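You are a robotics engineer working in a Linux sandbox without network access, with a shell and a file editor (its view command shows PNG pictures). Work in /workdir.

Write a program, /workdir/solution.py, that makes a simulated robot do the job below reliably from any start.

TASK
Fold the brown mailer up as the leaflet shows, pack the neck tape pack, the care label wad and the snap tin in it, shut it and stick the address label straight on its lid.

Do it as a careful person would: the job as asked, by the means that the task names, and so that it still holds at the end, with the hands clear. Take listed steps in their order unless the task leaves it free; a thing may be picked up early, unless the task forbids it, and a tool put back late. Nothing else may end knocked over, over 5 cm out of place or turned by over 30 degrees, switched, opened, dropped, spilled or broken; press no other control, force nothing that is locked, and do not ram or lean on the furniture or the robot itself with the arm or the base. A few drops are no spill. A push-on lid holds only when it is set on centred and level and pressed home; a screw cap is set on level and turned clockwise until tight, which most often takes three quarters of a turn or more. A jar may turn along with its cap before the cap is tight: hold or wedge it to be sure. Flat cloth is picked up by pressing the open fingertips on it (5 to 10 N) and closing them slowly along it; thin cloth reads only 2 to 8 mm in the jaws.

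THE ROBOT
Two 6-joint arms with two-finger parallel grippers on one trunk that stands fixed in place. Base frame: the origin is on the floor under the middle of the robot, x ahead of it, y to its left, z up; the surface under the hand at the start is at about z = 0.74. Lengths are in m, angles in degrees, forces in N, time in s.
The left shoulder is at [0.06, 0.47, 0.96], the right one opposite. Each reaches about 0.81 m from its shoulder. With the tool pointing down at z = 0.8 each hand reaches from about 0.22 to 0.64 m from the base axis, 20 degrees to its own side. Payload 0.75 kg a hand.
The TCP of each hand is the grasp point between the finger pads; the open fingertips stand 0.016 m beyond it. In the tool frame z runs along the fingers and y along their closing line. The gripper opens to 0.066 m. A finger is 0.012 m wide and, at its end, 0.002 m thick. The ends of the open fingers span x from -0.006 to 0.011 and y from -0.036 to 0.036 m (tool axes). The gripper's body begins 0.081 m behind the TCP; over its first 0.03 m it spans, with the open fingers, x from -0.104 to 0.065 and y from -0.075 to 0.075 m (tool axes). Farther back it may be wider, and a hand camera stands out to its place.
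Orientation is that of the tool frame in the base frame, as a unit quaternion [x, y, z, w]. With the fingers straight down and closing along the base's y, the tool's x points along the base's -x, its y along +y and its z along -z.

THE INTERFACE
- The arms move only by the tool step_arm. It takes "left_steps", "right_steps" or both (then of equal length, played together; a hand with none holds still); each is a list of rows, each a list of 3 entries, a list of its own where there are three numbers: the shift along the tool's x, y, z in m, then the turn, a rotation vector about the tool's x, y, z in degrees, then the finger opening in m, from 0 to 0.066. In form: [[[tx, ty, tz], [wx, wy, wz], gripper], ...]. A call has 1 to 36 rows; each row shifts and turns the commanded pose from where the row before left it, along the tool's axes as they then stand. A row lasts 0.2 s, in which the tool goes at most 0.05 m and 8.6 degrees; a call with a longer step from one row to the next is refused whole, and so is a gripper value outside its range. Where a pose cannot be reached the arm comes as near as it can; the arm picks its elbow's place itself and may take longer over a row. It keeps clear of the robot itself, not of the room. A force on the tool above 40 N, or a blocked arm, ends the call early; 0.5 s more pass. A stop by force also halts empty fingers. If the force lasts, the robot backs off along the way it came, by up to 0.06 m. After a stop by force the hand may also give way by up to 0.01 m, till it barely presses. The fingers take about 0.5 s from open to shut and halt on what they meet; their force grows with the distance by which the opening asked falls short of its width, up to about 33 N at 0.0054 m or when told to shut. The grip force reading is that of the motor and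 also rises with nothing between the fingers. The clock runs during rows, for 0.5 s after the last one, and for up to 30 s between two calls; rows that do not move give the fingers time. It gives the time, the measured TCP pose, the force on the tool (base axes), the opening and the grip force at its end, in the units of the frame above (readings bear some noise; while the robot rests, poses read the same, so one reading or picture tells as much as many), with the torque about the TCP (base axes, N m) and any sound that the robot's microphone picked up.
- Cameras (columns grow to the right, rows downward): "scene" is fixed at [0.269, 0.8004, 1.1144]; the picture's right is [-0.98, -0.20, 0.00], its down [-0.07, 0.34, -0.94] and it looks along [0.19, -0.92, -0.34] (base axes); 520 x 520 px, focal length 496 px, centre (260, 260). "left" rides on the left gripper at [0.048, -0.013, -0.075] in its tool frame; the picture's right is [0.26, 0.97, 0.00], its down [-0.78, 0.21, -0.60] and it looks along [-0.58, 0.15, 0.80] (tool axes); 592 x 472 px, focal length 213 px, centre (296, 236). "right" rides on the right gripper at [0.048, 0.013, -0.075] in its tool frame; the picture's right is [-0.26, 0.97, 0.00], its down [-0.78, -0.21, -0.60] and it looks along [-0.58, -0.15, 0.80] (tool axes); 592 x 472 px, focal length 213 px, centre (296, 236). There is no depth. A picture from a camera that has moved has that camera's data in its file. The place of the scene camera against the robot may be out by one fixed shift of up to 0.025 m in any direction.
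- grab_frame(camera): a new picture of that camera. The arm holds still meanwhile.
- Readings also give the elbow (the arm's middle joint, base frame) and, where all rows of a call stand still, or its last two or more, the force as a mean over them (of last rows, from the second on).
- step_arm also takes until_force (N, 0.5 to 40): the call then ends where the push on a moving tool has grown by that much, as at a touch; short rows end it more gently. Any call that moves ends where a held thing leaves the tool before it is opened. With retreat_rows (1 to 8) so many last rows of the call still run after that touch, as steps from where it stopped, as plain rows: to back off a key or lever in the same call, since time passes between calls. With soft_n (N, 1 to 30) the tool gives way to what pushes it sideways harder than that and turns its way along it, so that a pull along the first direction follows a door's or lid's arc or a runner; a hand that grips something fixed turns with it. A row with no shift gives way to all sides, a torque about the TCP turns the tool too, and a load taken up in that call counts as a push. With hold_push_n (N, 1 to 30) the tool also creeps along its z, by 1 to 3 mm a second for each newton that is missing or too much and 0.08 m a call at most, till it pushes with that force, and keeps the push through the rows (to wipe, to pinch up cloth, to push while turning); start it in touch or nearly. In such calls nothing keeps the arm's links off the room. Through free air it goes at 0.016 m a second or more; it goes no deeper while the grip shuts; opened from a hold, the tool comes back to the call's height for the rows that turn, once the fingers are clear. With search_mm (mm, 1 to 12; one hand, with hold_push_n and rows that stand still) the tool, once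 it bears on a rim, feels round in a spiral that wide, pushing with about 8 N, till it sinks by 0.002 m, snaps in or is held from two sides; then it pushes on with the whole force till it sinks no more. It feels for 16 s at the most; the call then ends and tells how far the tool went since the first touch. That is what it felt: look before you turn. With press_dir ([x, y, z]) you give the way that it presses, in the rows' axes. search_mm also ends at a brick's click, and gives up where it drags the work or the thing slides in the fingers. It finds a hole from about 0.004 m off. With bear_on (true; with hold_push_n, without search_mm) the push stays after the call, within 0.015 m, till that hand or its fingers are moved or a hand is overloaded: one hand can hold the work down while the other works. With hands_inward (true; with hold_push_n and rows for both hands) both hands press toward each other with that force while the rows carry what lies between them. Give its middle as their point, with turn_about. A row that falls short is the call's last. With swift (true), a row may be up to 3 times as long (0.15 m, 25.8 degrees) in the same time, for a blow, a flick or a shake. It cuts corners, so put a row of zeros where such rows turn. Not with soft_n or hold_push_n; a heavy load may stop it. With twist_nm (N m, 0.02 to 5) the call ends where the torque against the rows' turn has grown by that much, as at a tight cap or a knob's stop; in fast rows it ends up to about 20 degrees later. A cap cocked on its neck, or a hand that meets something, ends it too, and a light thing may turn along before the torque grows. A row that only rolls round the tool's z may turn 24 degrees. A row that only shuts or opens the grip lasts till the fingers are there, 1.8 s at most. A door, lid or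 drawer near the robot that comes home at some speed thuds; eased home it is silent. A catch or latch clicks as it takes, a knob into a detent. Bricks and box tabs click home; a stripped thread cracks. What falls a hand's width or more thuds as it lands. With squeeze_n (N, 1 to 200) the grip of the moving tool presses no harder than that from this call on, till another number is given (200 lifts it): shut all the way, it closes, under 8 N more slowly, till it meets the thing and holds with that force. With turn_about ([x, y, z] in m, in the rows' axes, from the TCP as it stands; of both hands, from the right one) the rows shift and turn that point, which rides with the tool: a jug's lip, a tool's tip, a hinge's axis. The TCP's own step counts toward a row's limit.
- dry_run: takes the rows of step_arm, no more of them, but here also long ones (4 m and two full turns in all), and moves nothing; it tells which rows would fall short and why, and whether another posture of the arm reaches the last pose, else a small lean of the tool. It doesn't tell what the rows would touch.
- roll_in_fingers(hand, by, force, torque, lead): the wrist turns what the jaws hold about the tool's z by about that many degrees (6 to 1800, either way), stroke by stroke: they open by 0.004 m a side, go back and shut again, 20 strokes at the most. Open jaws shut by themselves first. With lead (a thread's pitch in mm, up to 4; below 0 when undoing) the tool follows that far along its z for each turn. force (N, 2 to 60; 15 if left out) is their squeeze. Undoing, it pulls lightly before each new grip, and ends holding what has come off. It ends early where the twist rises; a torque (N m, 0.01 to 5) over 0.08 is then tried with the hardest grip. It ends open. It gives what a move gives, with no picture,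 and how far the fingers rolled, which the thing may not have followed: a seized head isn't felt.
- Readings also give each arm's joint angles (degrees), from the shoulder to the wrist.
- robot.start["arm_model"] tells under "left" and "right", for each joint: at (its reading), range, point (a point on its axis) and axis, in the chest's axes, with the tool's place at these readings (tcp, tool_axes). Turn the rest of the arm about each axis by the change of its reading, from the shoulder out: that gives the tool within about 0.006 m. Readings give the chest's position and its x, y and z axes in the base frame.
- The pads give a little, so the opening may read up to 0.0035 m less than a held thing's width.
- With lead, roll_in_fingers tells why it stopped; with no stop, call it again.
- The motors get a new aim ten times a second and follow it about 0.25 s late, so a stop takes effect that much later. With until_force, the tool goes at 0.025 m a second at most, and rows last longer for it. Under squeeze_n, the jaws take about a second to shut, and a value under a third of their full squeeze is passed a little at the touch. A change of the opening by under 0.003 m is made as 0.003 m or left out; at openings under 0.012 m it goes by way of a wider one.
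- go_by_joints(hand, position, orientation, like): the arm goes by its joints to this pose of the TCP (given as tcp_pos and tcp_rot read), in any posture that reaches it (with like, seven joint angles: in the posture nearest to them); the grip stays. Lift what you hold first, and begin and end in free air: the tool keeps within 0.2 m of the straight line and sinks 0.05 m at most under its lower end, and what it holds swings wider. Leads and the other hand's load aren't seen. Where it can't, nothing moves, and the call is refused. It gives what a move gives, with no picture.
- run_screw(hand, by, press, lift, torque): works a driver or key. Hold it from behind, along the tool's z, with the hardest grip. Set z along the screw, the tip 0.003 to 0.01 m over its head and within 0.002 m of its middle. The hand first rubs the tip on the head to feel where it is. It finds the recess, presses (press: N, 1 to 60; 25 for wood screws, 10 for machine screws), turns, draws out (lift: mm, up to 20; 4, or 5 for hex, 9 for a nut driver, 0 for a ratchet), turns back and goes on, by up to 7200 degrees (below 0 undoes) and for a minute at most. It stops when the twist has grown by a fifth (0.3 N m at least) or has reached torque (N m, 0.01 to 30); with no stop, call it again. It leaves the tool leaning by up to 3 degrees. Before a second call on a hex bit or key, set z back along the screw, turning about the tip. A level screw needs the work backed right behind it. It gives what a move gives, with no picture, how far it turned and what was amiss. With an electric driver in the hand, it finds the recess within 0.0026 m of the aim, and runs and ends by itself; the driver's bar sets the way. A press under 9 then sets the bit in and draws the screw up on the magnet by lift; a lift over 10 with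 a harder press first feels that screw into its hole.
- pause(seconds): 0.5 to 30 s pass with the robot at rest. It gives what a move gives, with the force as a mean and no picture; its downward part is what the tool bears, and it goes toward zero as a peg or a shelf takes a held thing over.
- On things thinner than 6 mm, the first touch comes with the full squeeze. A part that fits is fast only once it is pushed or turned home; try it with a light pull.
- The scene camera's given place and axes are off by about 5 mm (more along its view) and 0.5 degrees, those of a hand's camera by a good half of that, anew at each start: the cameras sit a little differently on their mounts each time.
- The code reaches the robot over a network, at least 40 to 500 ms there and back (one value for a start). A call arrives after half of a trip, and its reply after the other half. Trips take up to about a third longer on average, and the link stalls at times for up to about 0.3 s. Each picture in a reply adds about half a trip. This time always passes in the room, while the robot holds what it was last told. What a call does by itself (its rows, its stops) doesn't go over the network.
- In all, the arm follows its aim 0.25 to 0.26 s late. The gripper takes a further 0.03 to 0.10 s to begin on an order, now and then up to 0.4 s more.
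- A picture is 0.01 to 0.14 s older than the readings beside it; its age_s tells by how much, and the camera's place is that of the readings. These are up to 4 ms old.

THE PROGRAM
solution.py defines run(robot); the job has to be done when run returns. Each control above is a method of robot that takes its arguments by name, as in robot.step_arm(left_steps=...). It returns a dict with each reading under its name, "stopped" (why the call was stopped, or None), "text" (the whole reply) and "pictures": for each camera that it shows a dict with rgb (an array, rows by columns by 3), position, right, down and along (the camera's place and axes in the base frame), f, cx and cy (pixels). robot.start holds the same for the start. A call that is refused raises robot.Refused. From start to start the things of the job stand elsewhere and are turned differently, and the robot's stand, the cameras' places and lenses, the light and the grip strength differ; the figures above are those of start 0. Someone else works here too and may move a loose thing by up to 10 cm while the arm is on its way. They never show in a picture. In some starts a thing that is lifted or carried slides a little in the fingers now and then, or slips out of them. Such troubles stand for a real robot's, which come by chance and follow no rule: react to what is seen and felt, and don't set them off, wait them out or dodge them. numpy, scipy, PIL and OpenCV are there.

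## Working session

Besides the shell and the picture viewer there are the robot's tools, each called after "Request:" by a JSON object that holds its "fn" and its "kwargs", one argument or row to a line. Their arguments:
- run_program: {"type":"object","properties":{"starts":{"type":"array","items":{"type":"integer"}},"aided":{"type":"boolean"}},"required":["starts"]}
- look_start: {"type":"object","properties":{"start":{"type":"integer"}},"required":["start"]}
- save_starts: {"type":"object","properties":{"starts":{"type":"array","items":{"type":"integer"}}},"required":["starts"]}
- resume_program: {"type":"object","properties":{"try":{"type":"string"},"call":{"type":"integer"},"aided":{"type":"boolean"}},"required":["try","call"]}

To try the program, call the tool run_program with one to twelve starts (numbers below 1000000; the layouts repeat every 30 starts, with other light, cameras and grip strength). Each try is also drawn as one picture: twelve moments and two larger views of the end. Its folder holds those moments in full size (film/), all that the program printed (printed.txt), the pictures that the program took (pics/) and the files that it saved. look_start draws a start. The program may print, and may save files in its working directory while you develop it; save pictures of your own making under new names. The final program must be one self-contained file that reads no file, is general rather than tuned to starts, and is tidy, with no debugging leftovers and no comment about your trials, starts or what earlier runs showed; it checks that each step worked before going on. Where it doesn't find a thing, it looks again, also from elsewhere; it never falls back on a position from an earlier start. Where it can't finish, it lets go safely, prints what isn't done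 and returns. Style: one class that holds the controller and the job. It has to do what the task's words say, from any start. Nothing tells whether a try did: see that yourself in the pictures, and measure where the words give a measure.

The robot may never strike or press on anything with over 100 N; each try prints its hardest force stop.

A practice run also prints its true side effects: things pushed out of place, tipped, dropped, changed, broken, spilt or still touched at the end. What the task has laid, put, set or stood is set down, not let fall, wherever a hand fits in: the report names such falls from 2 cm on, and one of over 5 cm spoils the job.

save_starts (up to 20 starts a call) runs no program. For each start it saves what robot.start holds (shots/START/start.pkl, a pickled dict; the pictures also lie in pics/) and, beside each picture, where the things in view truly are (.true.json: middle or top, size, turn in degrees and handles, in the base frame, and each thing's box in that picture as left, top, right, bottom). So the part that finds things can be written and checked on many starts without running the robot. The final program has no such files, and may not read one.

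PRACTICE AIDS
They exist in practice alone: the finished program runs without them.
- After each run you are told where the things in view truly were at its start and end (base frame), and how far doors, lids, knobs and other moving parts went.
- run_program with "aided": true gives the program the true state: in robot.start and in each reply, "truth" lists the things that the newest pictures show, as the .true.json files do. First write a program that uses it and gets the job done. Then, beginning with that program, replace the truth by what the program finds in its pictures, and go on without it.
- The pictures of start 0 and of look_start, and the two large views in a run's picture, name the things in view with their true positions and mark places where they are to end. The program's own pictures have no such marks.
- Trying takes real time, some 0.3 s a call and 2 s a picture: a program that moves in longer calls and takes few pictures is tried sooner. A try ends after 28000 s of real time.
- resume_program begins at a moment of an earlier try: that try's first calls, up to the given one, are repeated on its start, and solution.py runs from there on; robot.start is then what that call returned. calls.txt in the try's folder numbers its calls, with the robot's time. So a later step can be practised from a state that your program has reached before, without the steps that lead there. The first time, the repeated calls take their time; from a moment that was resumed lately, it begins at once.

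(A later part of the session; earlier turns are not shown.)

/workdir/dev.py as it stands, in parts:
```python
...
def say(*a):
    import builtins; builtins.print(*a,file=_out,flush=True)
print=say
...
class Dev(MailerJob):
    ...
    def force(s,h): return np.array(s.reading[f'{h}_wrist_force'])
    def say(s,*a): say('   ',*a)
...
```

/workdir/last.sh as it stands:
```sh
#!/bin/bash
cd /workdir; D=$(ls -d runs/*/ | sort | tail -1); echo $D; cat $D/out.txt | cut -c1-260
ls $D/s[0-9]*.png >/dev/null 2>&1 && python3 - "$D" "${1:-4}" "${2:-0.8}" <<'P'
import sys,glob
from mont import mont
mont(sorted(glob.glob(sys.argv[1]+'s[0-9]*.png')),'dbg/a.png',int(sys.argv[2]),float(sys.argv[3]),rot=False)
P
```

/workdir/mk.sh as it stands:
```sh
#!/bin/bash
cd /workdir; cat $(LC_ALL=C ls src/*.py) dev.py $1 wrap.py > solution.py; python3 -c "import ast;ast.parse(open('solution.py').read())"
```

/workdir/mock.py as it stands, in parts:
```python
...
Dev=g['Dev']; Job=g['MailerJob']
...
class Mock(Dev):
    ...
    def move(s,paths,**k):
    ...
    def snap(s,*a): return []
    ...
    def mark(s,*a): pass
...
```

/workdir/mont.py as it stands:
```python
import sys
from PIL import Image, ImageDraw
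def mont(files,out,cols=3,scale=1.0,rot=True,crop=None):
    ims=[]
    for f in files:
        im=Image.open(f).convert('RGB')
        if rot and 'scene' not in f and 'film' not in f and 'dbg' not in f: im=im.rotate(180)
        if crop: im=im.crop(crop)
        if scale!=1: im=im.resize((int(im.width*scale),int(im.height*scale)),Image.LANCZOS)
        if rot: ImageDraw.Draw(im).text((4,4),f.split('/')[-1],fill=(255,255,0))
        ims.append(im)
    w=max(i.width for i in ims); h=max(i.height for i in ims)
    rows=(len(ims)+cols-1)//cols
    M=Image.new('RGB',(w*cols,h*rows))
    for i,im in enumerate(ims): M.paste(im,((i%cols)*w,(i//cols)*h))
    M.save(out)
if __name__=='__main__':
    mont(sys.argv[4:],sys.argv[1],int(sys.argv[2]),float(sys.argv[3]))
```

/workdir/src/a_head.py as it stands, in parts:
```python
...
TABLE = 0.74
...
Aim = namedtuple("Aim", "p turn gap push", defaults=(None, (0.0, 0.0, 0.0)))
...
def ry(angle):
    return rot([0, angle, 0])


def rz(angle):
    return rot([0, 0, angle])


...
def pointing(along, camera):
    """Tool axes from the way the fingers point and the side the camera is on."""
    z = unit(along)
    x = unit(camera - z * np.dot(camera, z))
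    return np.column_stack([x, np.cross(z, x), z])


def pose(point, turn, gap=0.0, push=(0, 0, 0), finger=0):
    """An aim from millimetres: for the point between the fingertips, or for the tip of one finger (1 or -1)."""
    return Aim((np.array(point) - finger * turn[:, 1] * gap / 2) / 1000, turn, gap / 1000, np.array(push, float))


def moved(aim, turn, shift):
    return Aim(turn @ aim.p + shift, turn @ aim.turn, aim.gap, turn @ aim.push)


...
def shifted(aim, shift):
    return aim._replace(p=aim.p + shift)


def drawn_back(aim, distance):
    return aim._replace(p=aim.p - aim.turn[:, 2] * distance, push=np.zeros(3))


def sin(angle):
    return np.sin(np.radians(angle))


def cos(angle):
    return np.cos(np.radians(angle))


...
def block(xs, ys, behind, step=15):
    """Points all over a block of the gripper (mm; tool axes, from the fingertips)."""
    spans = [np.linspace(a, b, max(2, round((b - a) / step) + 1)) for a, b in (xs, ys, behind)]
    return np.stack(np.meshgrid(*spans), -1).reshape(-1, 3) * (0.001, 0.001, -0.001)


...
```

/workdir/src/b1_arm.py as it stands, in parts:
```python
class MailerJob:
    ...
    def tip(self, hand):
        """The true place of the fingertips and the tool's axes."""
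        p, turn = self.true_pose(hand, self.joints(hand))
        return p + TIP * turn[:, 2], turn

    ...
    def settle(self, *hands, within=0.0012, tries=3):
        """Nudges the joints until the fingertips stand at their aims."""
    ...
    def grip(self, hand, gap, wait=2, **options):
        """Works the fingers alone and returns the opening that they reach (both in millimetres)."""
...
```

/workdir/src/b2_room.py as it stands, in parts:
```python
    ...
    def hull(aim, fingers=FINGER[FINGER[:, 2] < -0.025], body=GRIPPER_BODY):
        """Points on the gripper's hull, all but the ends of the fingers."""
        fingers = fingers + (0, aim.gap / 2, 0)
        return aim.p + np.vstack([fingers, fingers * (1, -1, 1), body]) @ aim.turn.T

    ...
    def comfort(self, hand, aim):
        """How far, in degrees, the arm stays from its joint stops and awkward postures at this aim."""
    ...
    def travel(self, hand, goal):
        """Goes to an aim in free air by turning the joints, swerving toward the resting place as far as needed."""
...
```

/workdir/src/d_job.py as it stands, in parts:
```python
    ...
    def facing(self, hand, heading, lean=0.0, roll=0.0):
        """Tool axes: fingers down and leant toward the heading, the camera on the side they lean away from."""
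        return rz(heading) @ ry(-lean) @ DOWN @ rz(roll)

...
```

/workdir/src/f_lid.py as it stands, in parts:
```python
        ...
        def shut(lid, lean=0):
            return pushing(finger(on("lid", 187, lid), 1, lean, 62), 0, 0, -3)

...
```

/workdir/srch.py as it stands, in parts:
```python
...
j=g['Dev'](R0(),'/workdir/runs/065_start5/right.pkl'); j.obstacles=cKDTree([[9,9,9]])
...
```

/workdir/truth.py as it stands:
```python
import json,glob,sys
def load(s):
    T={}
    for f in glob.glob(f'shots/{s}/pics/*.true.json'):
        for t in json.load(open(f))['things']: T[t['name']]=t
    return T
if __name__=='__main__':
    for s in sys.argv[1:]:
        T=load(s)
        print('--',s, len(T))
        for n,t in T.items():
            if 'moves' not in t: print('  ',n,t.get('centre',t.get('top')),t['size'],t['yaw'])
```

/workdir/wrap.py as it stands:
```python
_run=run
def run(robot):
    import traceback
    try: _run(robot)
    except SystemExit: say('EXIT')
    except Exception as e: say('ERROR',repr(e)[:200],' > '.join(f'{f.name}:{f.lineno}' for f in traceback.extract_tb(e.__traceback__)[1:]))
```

Request:
{"fn": "resume_program", "kwargs": {
  "try": "069_start5",
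  "call": 425,
  "aided": true
}}

```text
start 5: the program ran to its end; ended at 871 s after 20 calls; force stops 0; side effects: tp label is still touched; picture: runs/072_start5/film.png
truly, at the start (base frame, m): brown mailer middle [0.35, 0.013, 0.741], turned -90.0 degrees; neck tape pack middle [0.432, 0.344, 0.756], turned 131.0 degrees; brown mailer inside top [0.354, 0.013, 0.743], turned -90.0 degrees; care label wad middle [0.531, 0.441, 0.757], turned 138.0 degrees; snap tin middle [0.48, 0.397, 0.757], turned 134.0 degrees; address label middle [0.355, -0.283, 0.816], turned -94.0 degrees; brown mailer front wall middle [0.263, 0.013, 0.741], turned to 0.0 degrees (shut 90.0, open 0.0); brown mailer right front ear middle [0.263, -0.102, 0.741], turned to -0.0 degrees (shut 90.0, open 0.0); trim board middle [0.481, 0.392, 0.744], turned 134.0 degrees; brown mailer right outer wall middle [0.35, -0.112, 0.741], turned to -0.0 degrees (shut 90.0, open 0.0); brown mailer left front ear middle [0.264, 0.128, 0.741], turned to -0.0 degrees (shut 90.0, open 0.0); brown mailer right wall top middle [0.35, -0.147, 0.741], turned to 0.0 degrees (shut 90.0, open 0.0); brown mailer back wall middle [0.439, 0.013, 0.741], turned to -0.0 degrees (shut 90.0, open 0.0); brown mailer left outer wall middle [0.351, 0.138, 0.741], turned to -0.0 degrees (shut 90.0, open 0.0); brown mailer right back ear middle [0.437, -0.102, 0.741], turned to 0.0 degrees (shut 90.0, open 0.0); brown mailer right inner wall middle [0.35, -0.181, 0.741], turned to 0.0 degrees (shut 90.0, open 0.0)
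truly, at the end (base frame, m): address label middle [0.363, -0.287, 0.862], turned -93.0 degrees; brown mailer right wall top middle [0.321, -0.069, 0.805], turned to 81.4 degrees (shut 90.0, open 0.0); brown mailer right lid wing middle [0.322, -0.06, 0.779], turned to 92.3 degrees (shut 90.0, open 0.0); brown mailer right outer wall middle [0.321, -0.073, 0.773], turned to 89.6 degrees (shut 90.0, open 0.0); brown mailer right inner wall middle [0.321, -0.066, 0.775], turned to 97.9 degrees (shut 90.0, open 0.0); label feeder middle [0.4, -0.289, 0.8], turned -93.0 degrees; brown mailer lid middle [0.321, 0.021, 0.802], turned to 91.2 degrees (shut 90.0, open 0.0); brown mailer back wall middle [0.377, 0.021, 0.773], turned to 91.1 degrees (shut 90.0, open 0.0); brown mailer front wall middle [0.264, 0.021, 0.773], turned to 89.3 degrees (shut 90.0, open 0.0); pressing cloth middle [0.471, -0.458, 0.762], its own corners [[0.421, -0.541, 0.75], [0.525, -0.533, 0.748], [0.528, -0.384, 0.767], [0.392, -0.395, 0.796]], 35% lying open; cloth dish middle [0.47, -0.47, 0.752], turned -90.0 degrees; olive t-shirt middle [0.672, -0.446, 0.789], its own corners (two of the hem, then the upper outer ends) [[0.69, -0.525, 0.746], [0.661, -0.43, 0.745], [0.781, -0.517, 0.757], [0.616, -0.51, 0.745]], the middle of its top edge [0.71, -0.363, 0.751], 11% lying open; tee tub middle [0.69, -0.445, 0.78], turned -90.0 degrees; mailer leaflet middle [0.744, -0.001, 0.873], turned -90.0 degrees
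truly, parts that move: brown mailer front wall turns from 90 (shut) to 0 (open) degrees: 0 at the start, 0 to 89.3 on the way, 89.3 at the end; brown mailer right front ear turns from 90 (shut) to 0 (open) degrees: -0 at the start, -0 to -0 on the way, -0 at the end; brown mailer right outer wall turns from 90 (shut) to 0 (open) degrees: -0 at the start, -0 to 89.6 on the way, 89.6 at the end; brown mailer left front ear turns from 90 (shut) to 0 (open) degrees: -0 at the start, -0 to -0 on the way, -0 at the end; brown mailer right wall top turns from 90 (shut) to 0 (open) degrees: 0 at the start, 0 to 81.4 on the way, 81.4 at the end; brown mailer back wall turns from 90 (shut) to 0 (open) degrees: -0 at the start, -0 to 91.1 on the way, 91.1 at the end; brown mailer left outer wall turns from 90 (shut) to 0 (open) degrees: -0 at the start, -0 to 89.6 on the way, 89.6 at the end; brown mailer right back ear turns from 90 (shut) to 0 (open) degrees: 0 at the start, 0 to 0 on the way, 0 at the end
```

```bash
cd /workdir && ./last.sh 4 0.8 >/dev/null; grep -v '^\[' $(ls -d runs/*/ | sort | tail -1)out.txt | cut -c1-400
```

```text
     {'centre': [0.355, -0.283, 0.816], 'yaw': -94.0, 'tilt': 0, 'foot_top_z': [0.815, 0.816], 'n': 433} 0.03
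     {'centre': [0.356, -0.288, 0.822], 'yaw': -92.0, 'tilt': 3, 'foot_top_z': [0.821, 0.824], 'n': 436} 0.0248
     {'centre': [0.36, -0.286, 0.831], 'yaw': -93.0, 'tilt': 8, 'foot_top_z': [0.828, 0.835], 'n': 439} 0.013
5.4
     {'centre': [0.362, -0.286, 0.835], 'yaw': -93.0, 'tilt': 10, 'foot_top_z': [0.831, 0.839], 'n': 442} 0.0054
     {'centre': [0.363, -0.287, 0.862], 'yaw': -93.0, 'tilt': 27, 'foot_top_z': [0.852, 0.872], 'n': 445} 0.0011
MARK label call 445 t 870.1
```

View /workdir/dbg/a.png

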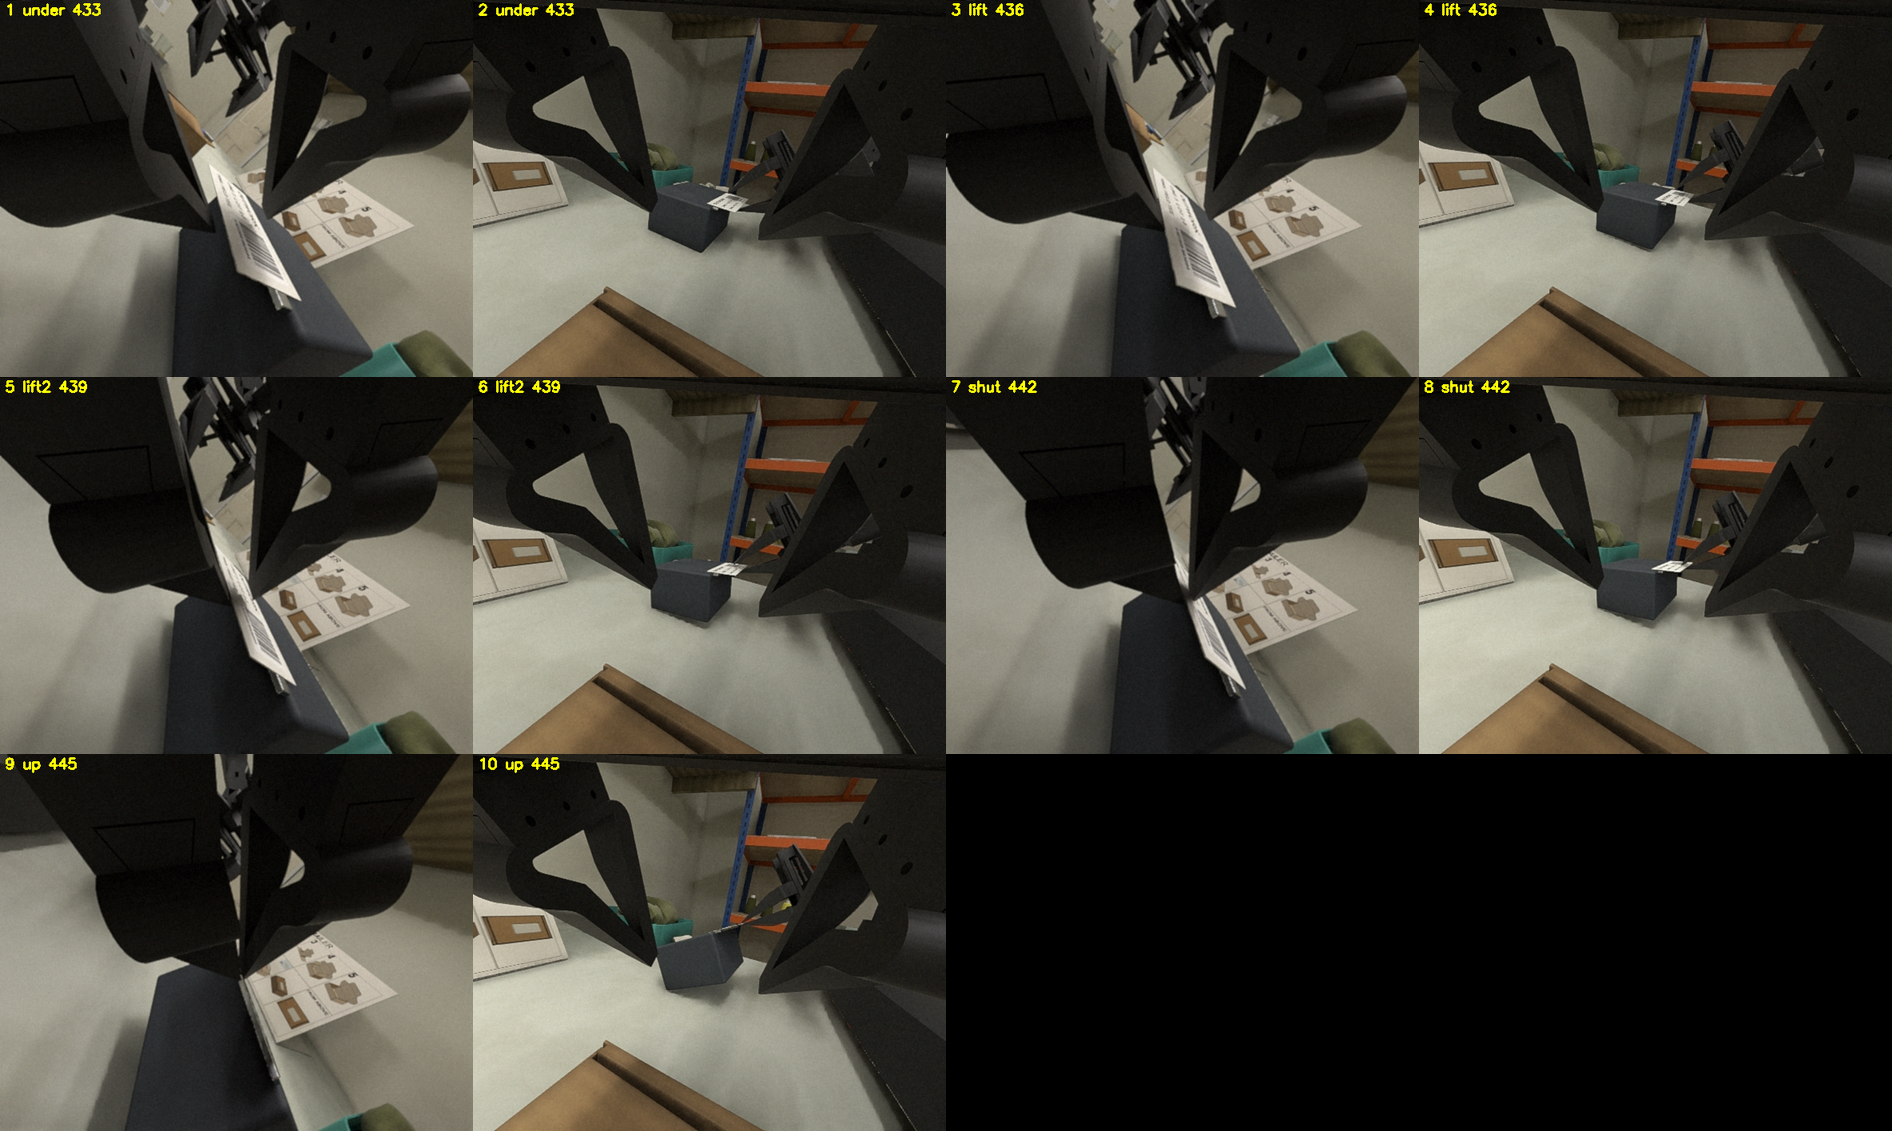

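```bash
cd /workdir && grep '^\[' runs/072_start5/out.txt | sed -E 's/.*\| l[^r]*r/r/' ; grep -n "" runs/072_start5/calls.txt | tail -3 | cut -c1-200; cat > t4.py <<'E'
from srch import *
import json
from truth import load as tl
def lab(fr,a,w,gap,tilt,skew,b,cam):
    turn=rz(skew)@ry(tilt)@pointing((1,0,0),np.array([0,cam,0.0]))
    return moved(pose((a,b,w),turn,gap),rz(fr[2]),(*fr[:2],TABLE))
dish=block((385,545),(-560,-380),(-55,0),12)+(0,0,TABLE)
for s in range(20):
    t=tl(s)['address label']; fr=(*t['centre'][:2],t['yaw']+90)
    F=block((2,120),(-60,60),(-75,0),6)@rz(fr[2]).T+(*fr[:2],TABLE); j.obstacles=cKDTree([[9,9,9]]); Ft=cKDTree(F); Dt=cKDTree(dish)
    o=f'{s:2d} {np.round(fr,2)} '
    for tilt in (8,16):
      for cam in (1,-1):
        ok=[]
        for skew in range(0,80,10):
            a=lab(fr,-12,76,20,tilt,skew,-20,cam); A=[a,drawn_back(a,0.025)]
            e=min(j.comfort('right',x) for x in A); H=j.hull(a); c=Ft.query(H)[0].min(); d=Dt.query(H)[0].min()
            ok.append('P' if e==-1 else 'e' if e<3 else 'f' if c<0.005 else 'd' if d<0.01 else '#')
        o+=f' t{tilt}c{cam}:'+''.join(ok)
    print(o)
E
python3 t4.py
```

```text
r[  30.8 -304.3   76.6] F[-1 -2  3]
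r[  29.7 -309.3   88.3] F[  5   3 -22]
r[  29.1 -307.5   94.7] F[  9   4 -22]
r[  28.2 -306.2   97.6] F[  8   2 -15]
r[  26.9 -308.3  128.8] F[  5   0 -23]
443:443 870.1 s step_arm
444:444 870.3 s grab_frame
445:445 870.7 s grab_frame
 0 [ 0.4 -0.3 15. ]  t8c1:PPPP###d t8c-1:PPPPP#dd t16c1:PPPP###d t16c-1:PPPPP#dd
 1 [ 0.4 -0.2 -2. ]  t8c1:PPPPP### t8c-1:PPPPP### t16c1:PPPPP### t16c-1:PPPPP###
 2 [ 0.3 -0.4 10. ]  t8c1:PPPPP### t8c-1:PPPPPPPd t16c1:PPPPP### t16c-1:PPPPPPP#
 3 [ 0.4 -0.2 23. ]  t8c1:PPPP#### t8c-1:PPPPP### t16c1:PPPP#### t16c-1:PPPPP###
 4 [ 0.4 -0.3 12. ]  t8c1:PPPPP##d t8c-1:PPPPPPdd t16c1:PPPPP##d t16c-1:PPPPP##d
 5 [ 0.4 -0.3 -4. ]  t8c1:PPPPPPP# t8c-1:PPPPPPPP t16c1:PPPPPPP# t16c-1:PPPPPPPP
 6 [  0.4  -0.2 -20. ]  t8c1:PPPPPPP# t8c-1:PPPPPPPP t16c1:PPPPPPP# t16c-1:PPPPPPP#
 7 [  0.4  -0.3 -18. ]  t8c1:PPPPPPP# t8c-1:PPPPPPPP t16c1:PPPPPPP# t16c-1:PPPPPPPP
 8 [ 0.4 -0.3 20. ]  t8c1:PPdddddd t8c-1:PPdddddd t16c1:PPdddddd t16c-1:PPdddddd
 9 [ 0.4 -0.2 21. ]  t8c1:PP###### t8c-1:PP###### t16c1:PP###### t16c-1:PP######
10 [  0.4  -0.2 -31. ]  t8c1:PPPPPPPP t8c-1:PPPPPPPP t16c1:PPPPPPPP t16c-1:PPPPPPPP
11 [ 0.3 -0.2 -7. ]  t8c1:PPPPPPP# t8c-1:PPPPPPPP t16c1:PPPPPPP# t16c-1:PPPPPPPP
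12 [ 0.4 -0.2 33. ]  t8c1:PP###### t8c-1:PPP##### t16c1:PP###### t16c-1:PPP#####
13 [ 0.4 -0.3 -7. ]  t8c1:PPPPPPP# t8c-1:PPPPPPPP t16c1:PPPPPPP# t16c-1:PPPPPPPP
14 [  0.4  -0.2 -27. ]  t8c1:PPPPPPPP t8c-1:PPPPPPPP t16c1:PPPPPPPP t16c-1:PPPPPPPP
15 [ 0.3 -0.2 14. ]  t8c1:PPPPP### t8c-1:PPPPPP## t16c1:PPPPP### t16c-1:PPPPPP##
16 [ 0.4 -0.3  8. ]  t8c1:PPPP#ddd t8c-1:PPPPPddd t16c1:PPPP##dd t16c-1:PPPPPddd
17 [ 0.4 -0.2 23. ]  t8c1:PPPP#### t8c-1:PPPPP### t16c1:PPP##### t16c-1:PPPPP###
18 [  0.4  -0.2 -19. ]  t8c1:PPPPPPP# t8c-1:PPPPPPPP t16c1:PPPPPPP# t16c-1:PPPPPPPP
19 [  0.4  -0.2 -18. ]  t8c1:PPPPPPPP t8c-1:PPPPPPPP t16c1:PPPPPPPP t16c-1:PPPPPPPP
```

```bash
cd /workdir && cat > e41.py <<'E'
def run(robot):
    j=Dev(robot,'/workdir/runs/069_start5/shut.pkl'); L,R='left','right'
    j.angles.update(lid=90,tuck=90)
    def lab(a,w,gap,tilt=40,skew=12,b=0,fr=(0.357,-0.282,-4)):
        turn=ry(tilt)@pointing((cos(skew),sin(skew),0),np.array([0,-1.0,0]))
        return moved(pose((a,b,w),turn,gap,finger=-np.sign(turn[2,1])),rz(fr[2]),(*fr[:2],TABLE))
    def T(tag,*c):
        j.snap(tag,*c); t=j.spy.truth['address label']; f=j.spy.truth['label feeder']; say('    ',t['centre'],t['yaw'],t['tilt'],'feeder',f['centre'],f['yaw'],f['tilt'],j.reading['right_finger_gap'],j.force(R),1000*(j.tip(R)[0]-j.aim[R].p))
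    j.travel(L,Aim(np.array([0.34,-0.10,0.86]),facing(-80,40),0.066))
    a=lab(-13,62,30); j.travel(R,shifted(a,(-0.022,0,0.012))); j.move({R:a},speed=0.05); j.move({R:lab(-13,66,14)},speed=0.02); j.settle(R); T('under',R,L); j.mark('under')
    j.move({R:lab(-13,68,9)},speed=0.02)
    say(j.grip(R,0,wait=6,squeeze_n=12)); T('shut',R,L)
    a=j.aim[R]
    for d in (5,10,15,20,28):
        j.move({R:shifted(a,(-d/1000,0,0))},speed=0.02,free=False,wait=1); T(f'pull{d}',L)
    j.move({R:shifted(a,(-0.028,0,0.05))},speed=0.03,free=False,wait=1); T('up',R,L); j.mark('label')
E
python3 mock.py e41.py 2>&1 | tail && ./mk.sh e41.py
```

```text
  line 10 right obst=9
  line 10 right obst=8
  line 11 right obst=10
  line 15 right obst=12
  line 15 right plinth=7
  line 15 right plinth=-1
  line 16 right plinth=-1
mock ok
```

```bash
cd /workdir && ls && cat e41.py && cat mk.sh last.sh && wc -l src/*.py dev.py wrap.py mock.py
```

```text
dbg
design.py
dev.py
e29.py
e32.py
e33.py
e34.py
e35.py
e36.py
e37.py
e38.py
e39.py
e40.py
e41.py
last.sh
lay.py
mk.sh
mock.py
mont.py
moves.pkl
off.py
old
pics
runs
shots
solution.py
src
srch.py
start0
t1.py
t2.py
t3.py
t4.py
truth.py
views.pkl
wrap.py
def run(robot):
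    j=Dev(robot,'/workdir/runs/069_start5/shut.pkl'); L,R='left','right'
    j.angles.update(lid=90,tuck=90)
    def lab(a,w,gap,tilt=40,skew=12,b=0,fr=(0.357,-0.282,-4)):
        turn=ry(tilt)@pointing((cos(skew),sin(skew),0),np.array([0,-1.0,0]))
        return moved(pose((a,b,w),turn,gap,finger=-np.sign(turn[2,1])),rz(fr[2]),(*fr[:2],TABLE))
    def T(tag,*c):
        j.snap(tag,*c); t=j.spy.truth['address label']; f=j.spy.truth['label feeder']; say('    ',t['centre'],t['yaw'],t['tilt'],'feeder',f['centre'],f['yaw'],f['tilt'],j.reading['right_finger_gap'],j.force(R),1000*(j.tip(R)[0]-j.aim[R].p))
    j.travel(L,Aim(np.array([0.34,-0.10,0.86]),facing(-80,40),0.066))
    a=lab(-13,62,30); j.travel(R,shifted(a,(-0.022,0,0.012))); j.move({R:a},speed=0.05); j.move({R:lab(-13,66,14)},speed=0.02); j.settle(R); T('under',R,L); j.mark('under')
    j.move({R:lab(-13,68,9)},speed=0.02)
    say(j.grip(R,0,wait=6,squeeze_n=12)); T('shut',R,L)
    a=j.aim[R]
    for d in (5,10,15,20,28):
        j.move({R:shifted(a,(-d/1000,0,0))},speed=0.02,free=False,wait=1); T(f'pull{d}',L)
    j.move({R:shifted(a,(-0.028,0,0.05))},speed=0.03,free=False,wait=1); T('up',R,L); j.mark('label')
#!/bin/bash
cd /workdir; cat $(LC_ALL=C ls src/*.py) dev.py $1 wrap.py > solution.py; python3 -c "import ast;ast.parse(open('solution.py').read())"
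#!/bin/bash
cd /workdir; D=$(ls -d runs/*/ | sort | tail -1); echo $D; cat $D/out.txt | cut -c1-260
ls $D/s[0-9]*.png >/dev/null 2>&1 && python3 - "$D" "${1:-4}" "${2:-0.8}" <<'P'
import sys,glob
from mont import mont
mont(sorted(glob.glob(sys.argv[1]+'s[0-9]*.png')),'dbg/a.png',int(sys.argv[2]),float(sys.argv[3]),rot=False)
P
  174 src/a_head.py
  233 src/b1_arm.py
   95 src/b2_room.py
  300 src/c_see.py
   42 src/d_job.py
  274 src/e_fold.py
   88 src/f_lid.py
   70 dev.py
    6 wrap.py
   51 mock.py
 1333 total
```

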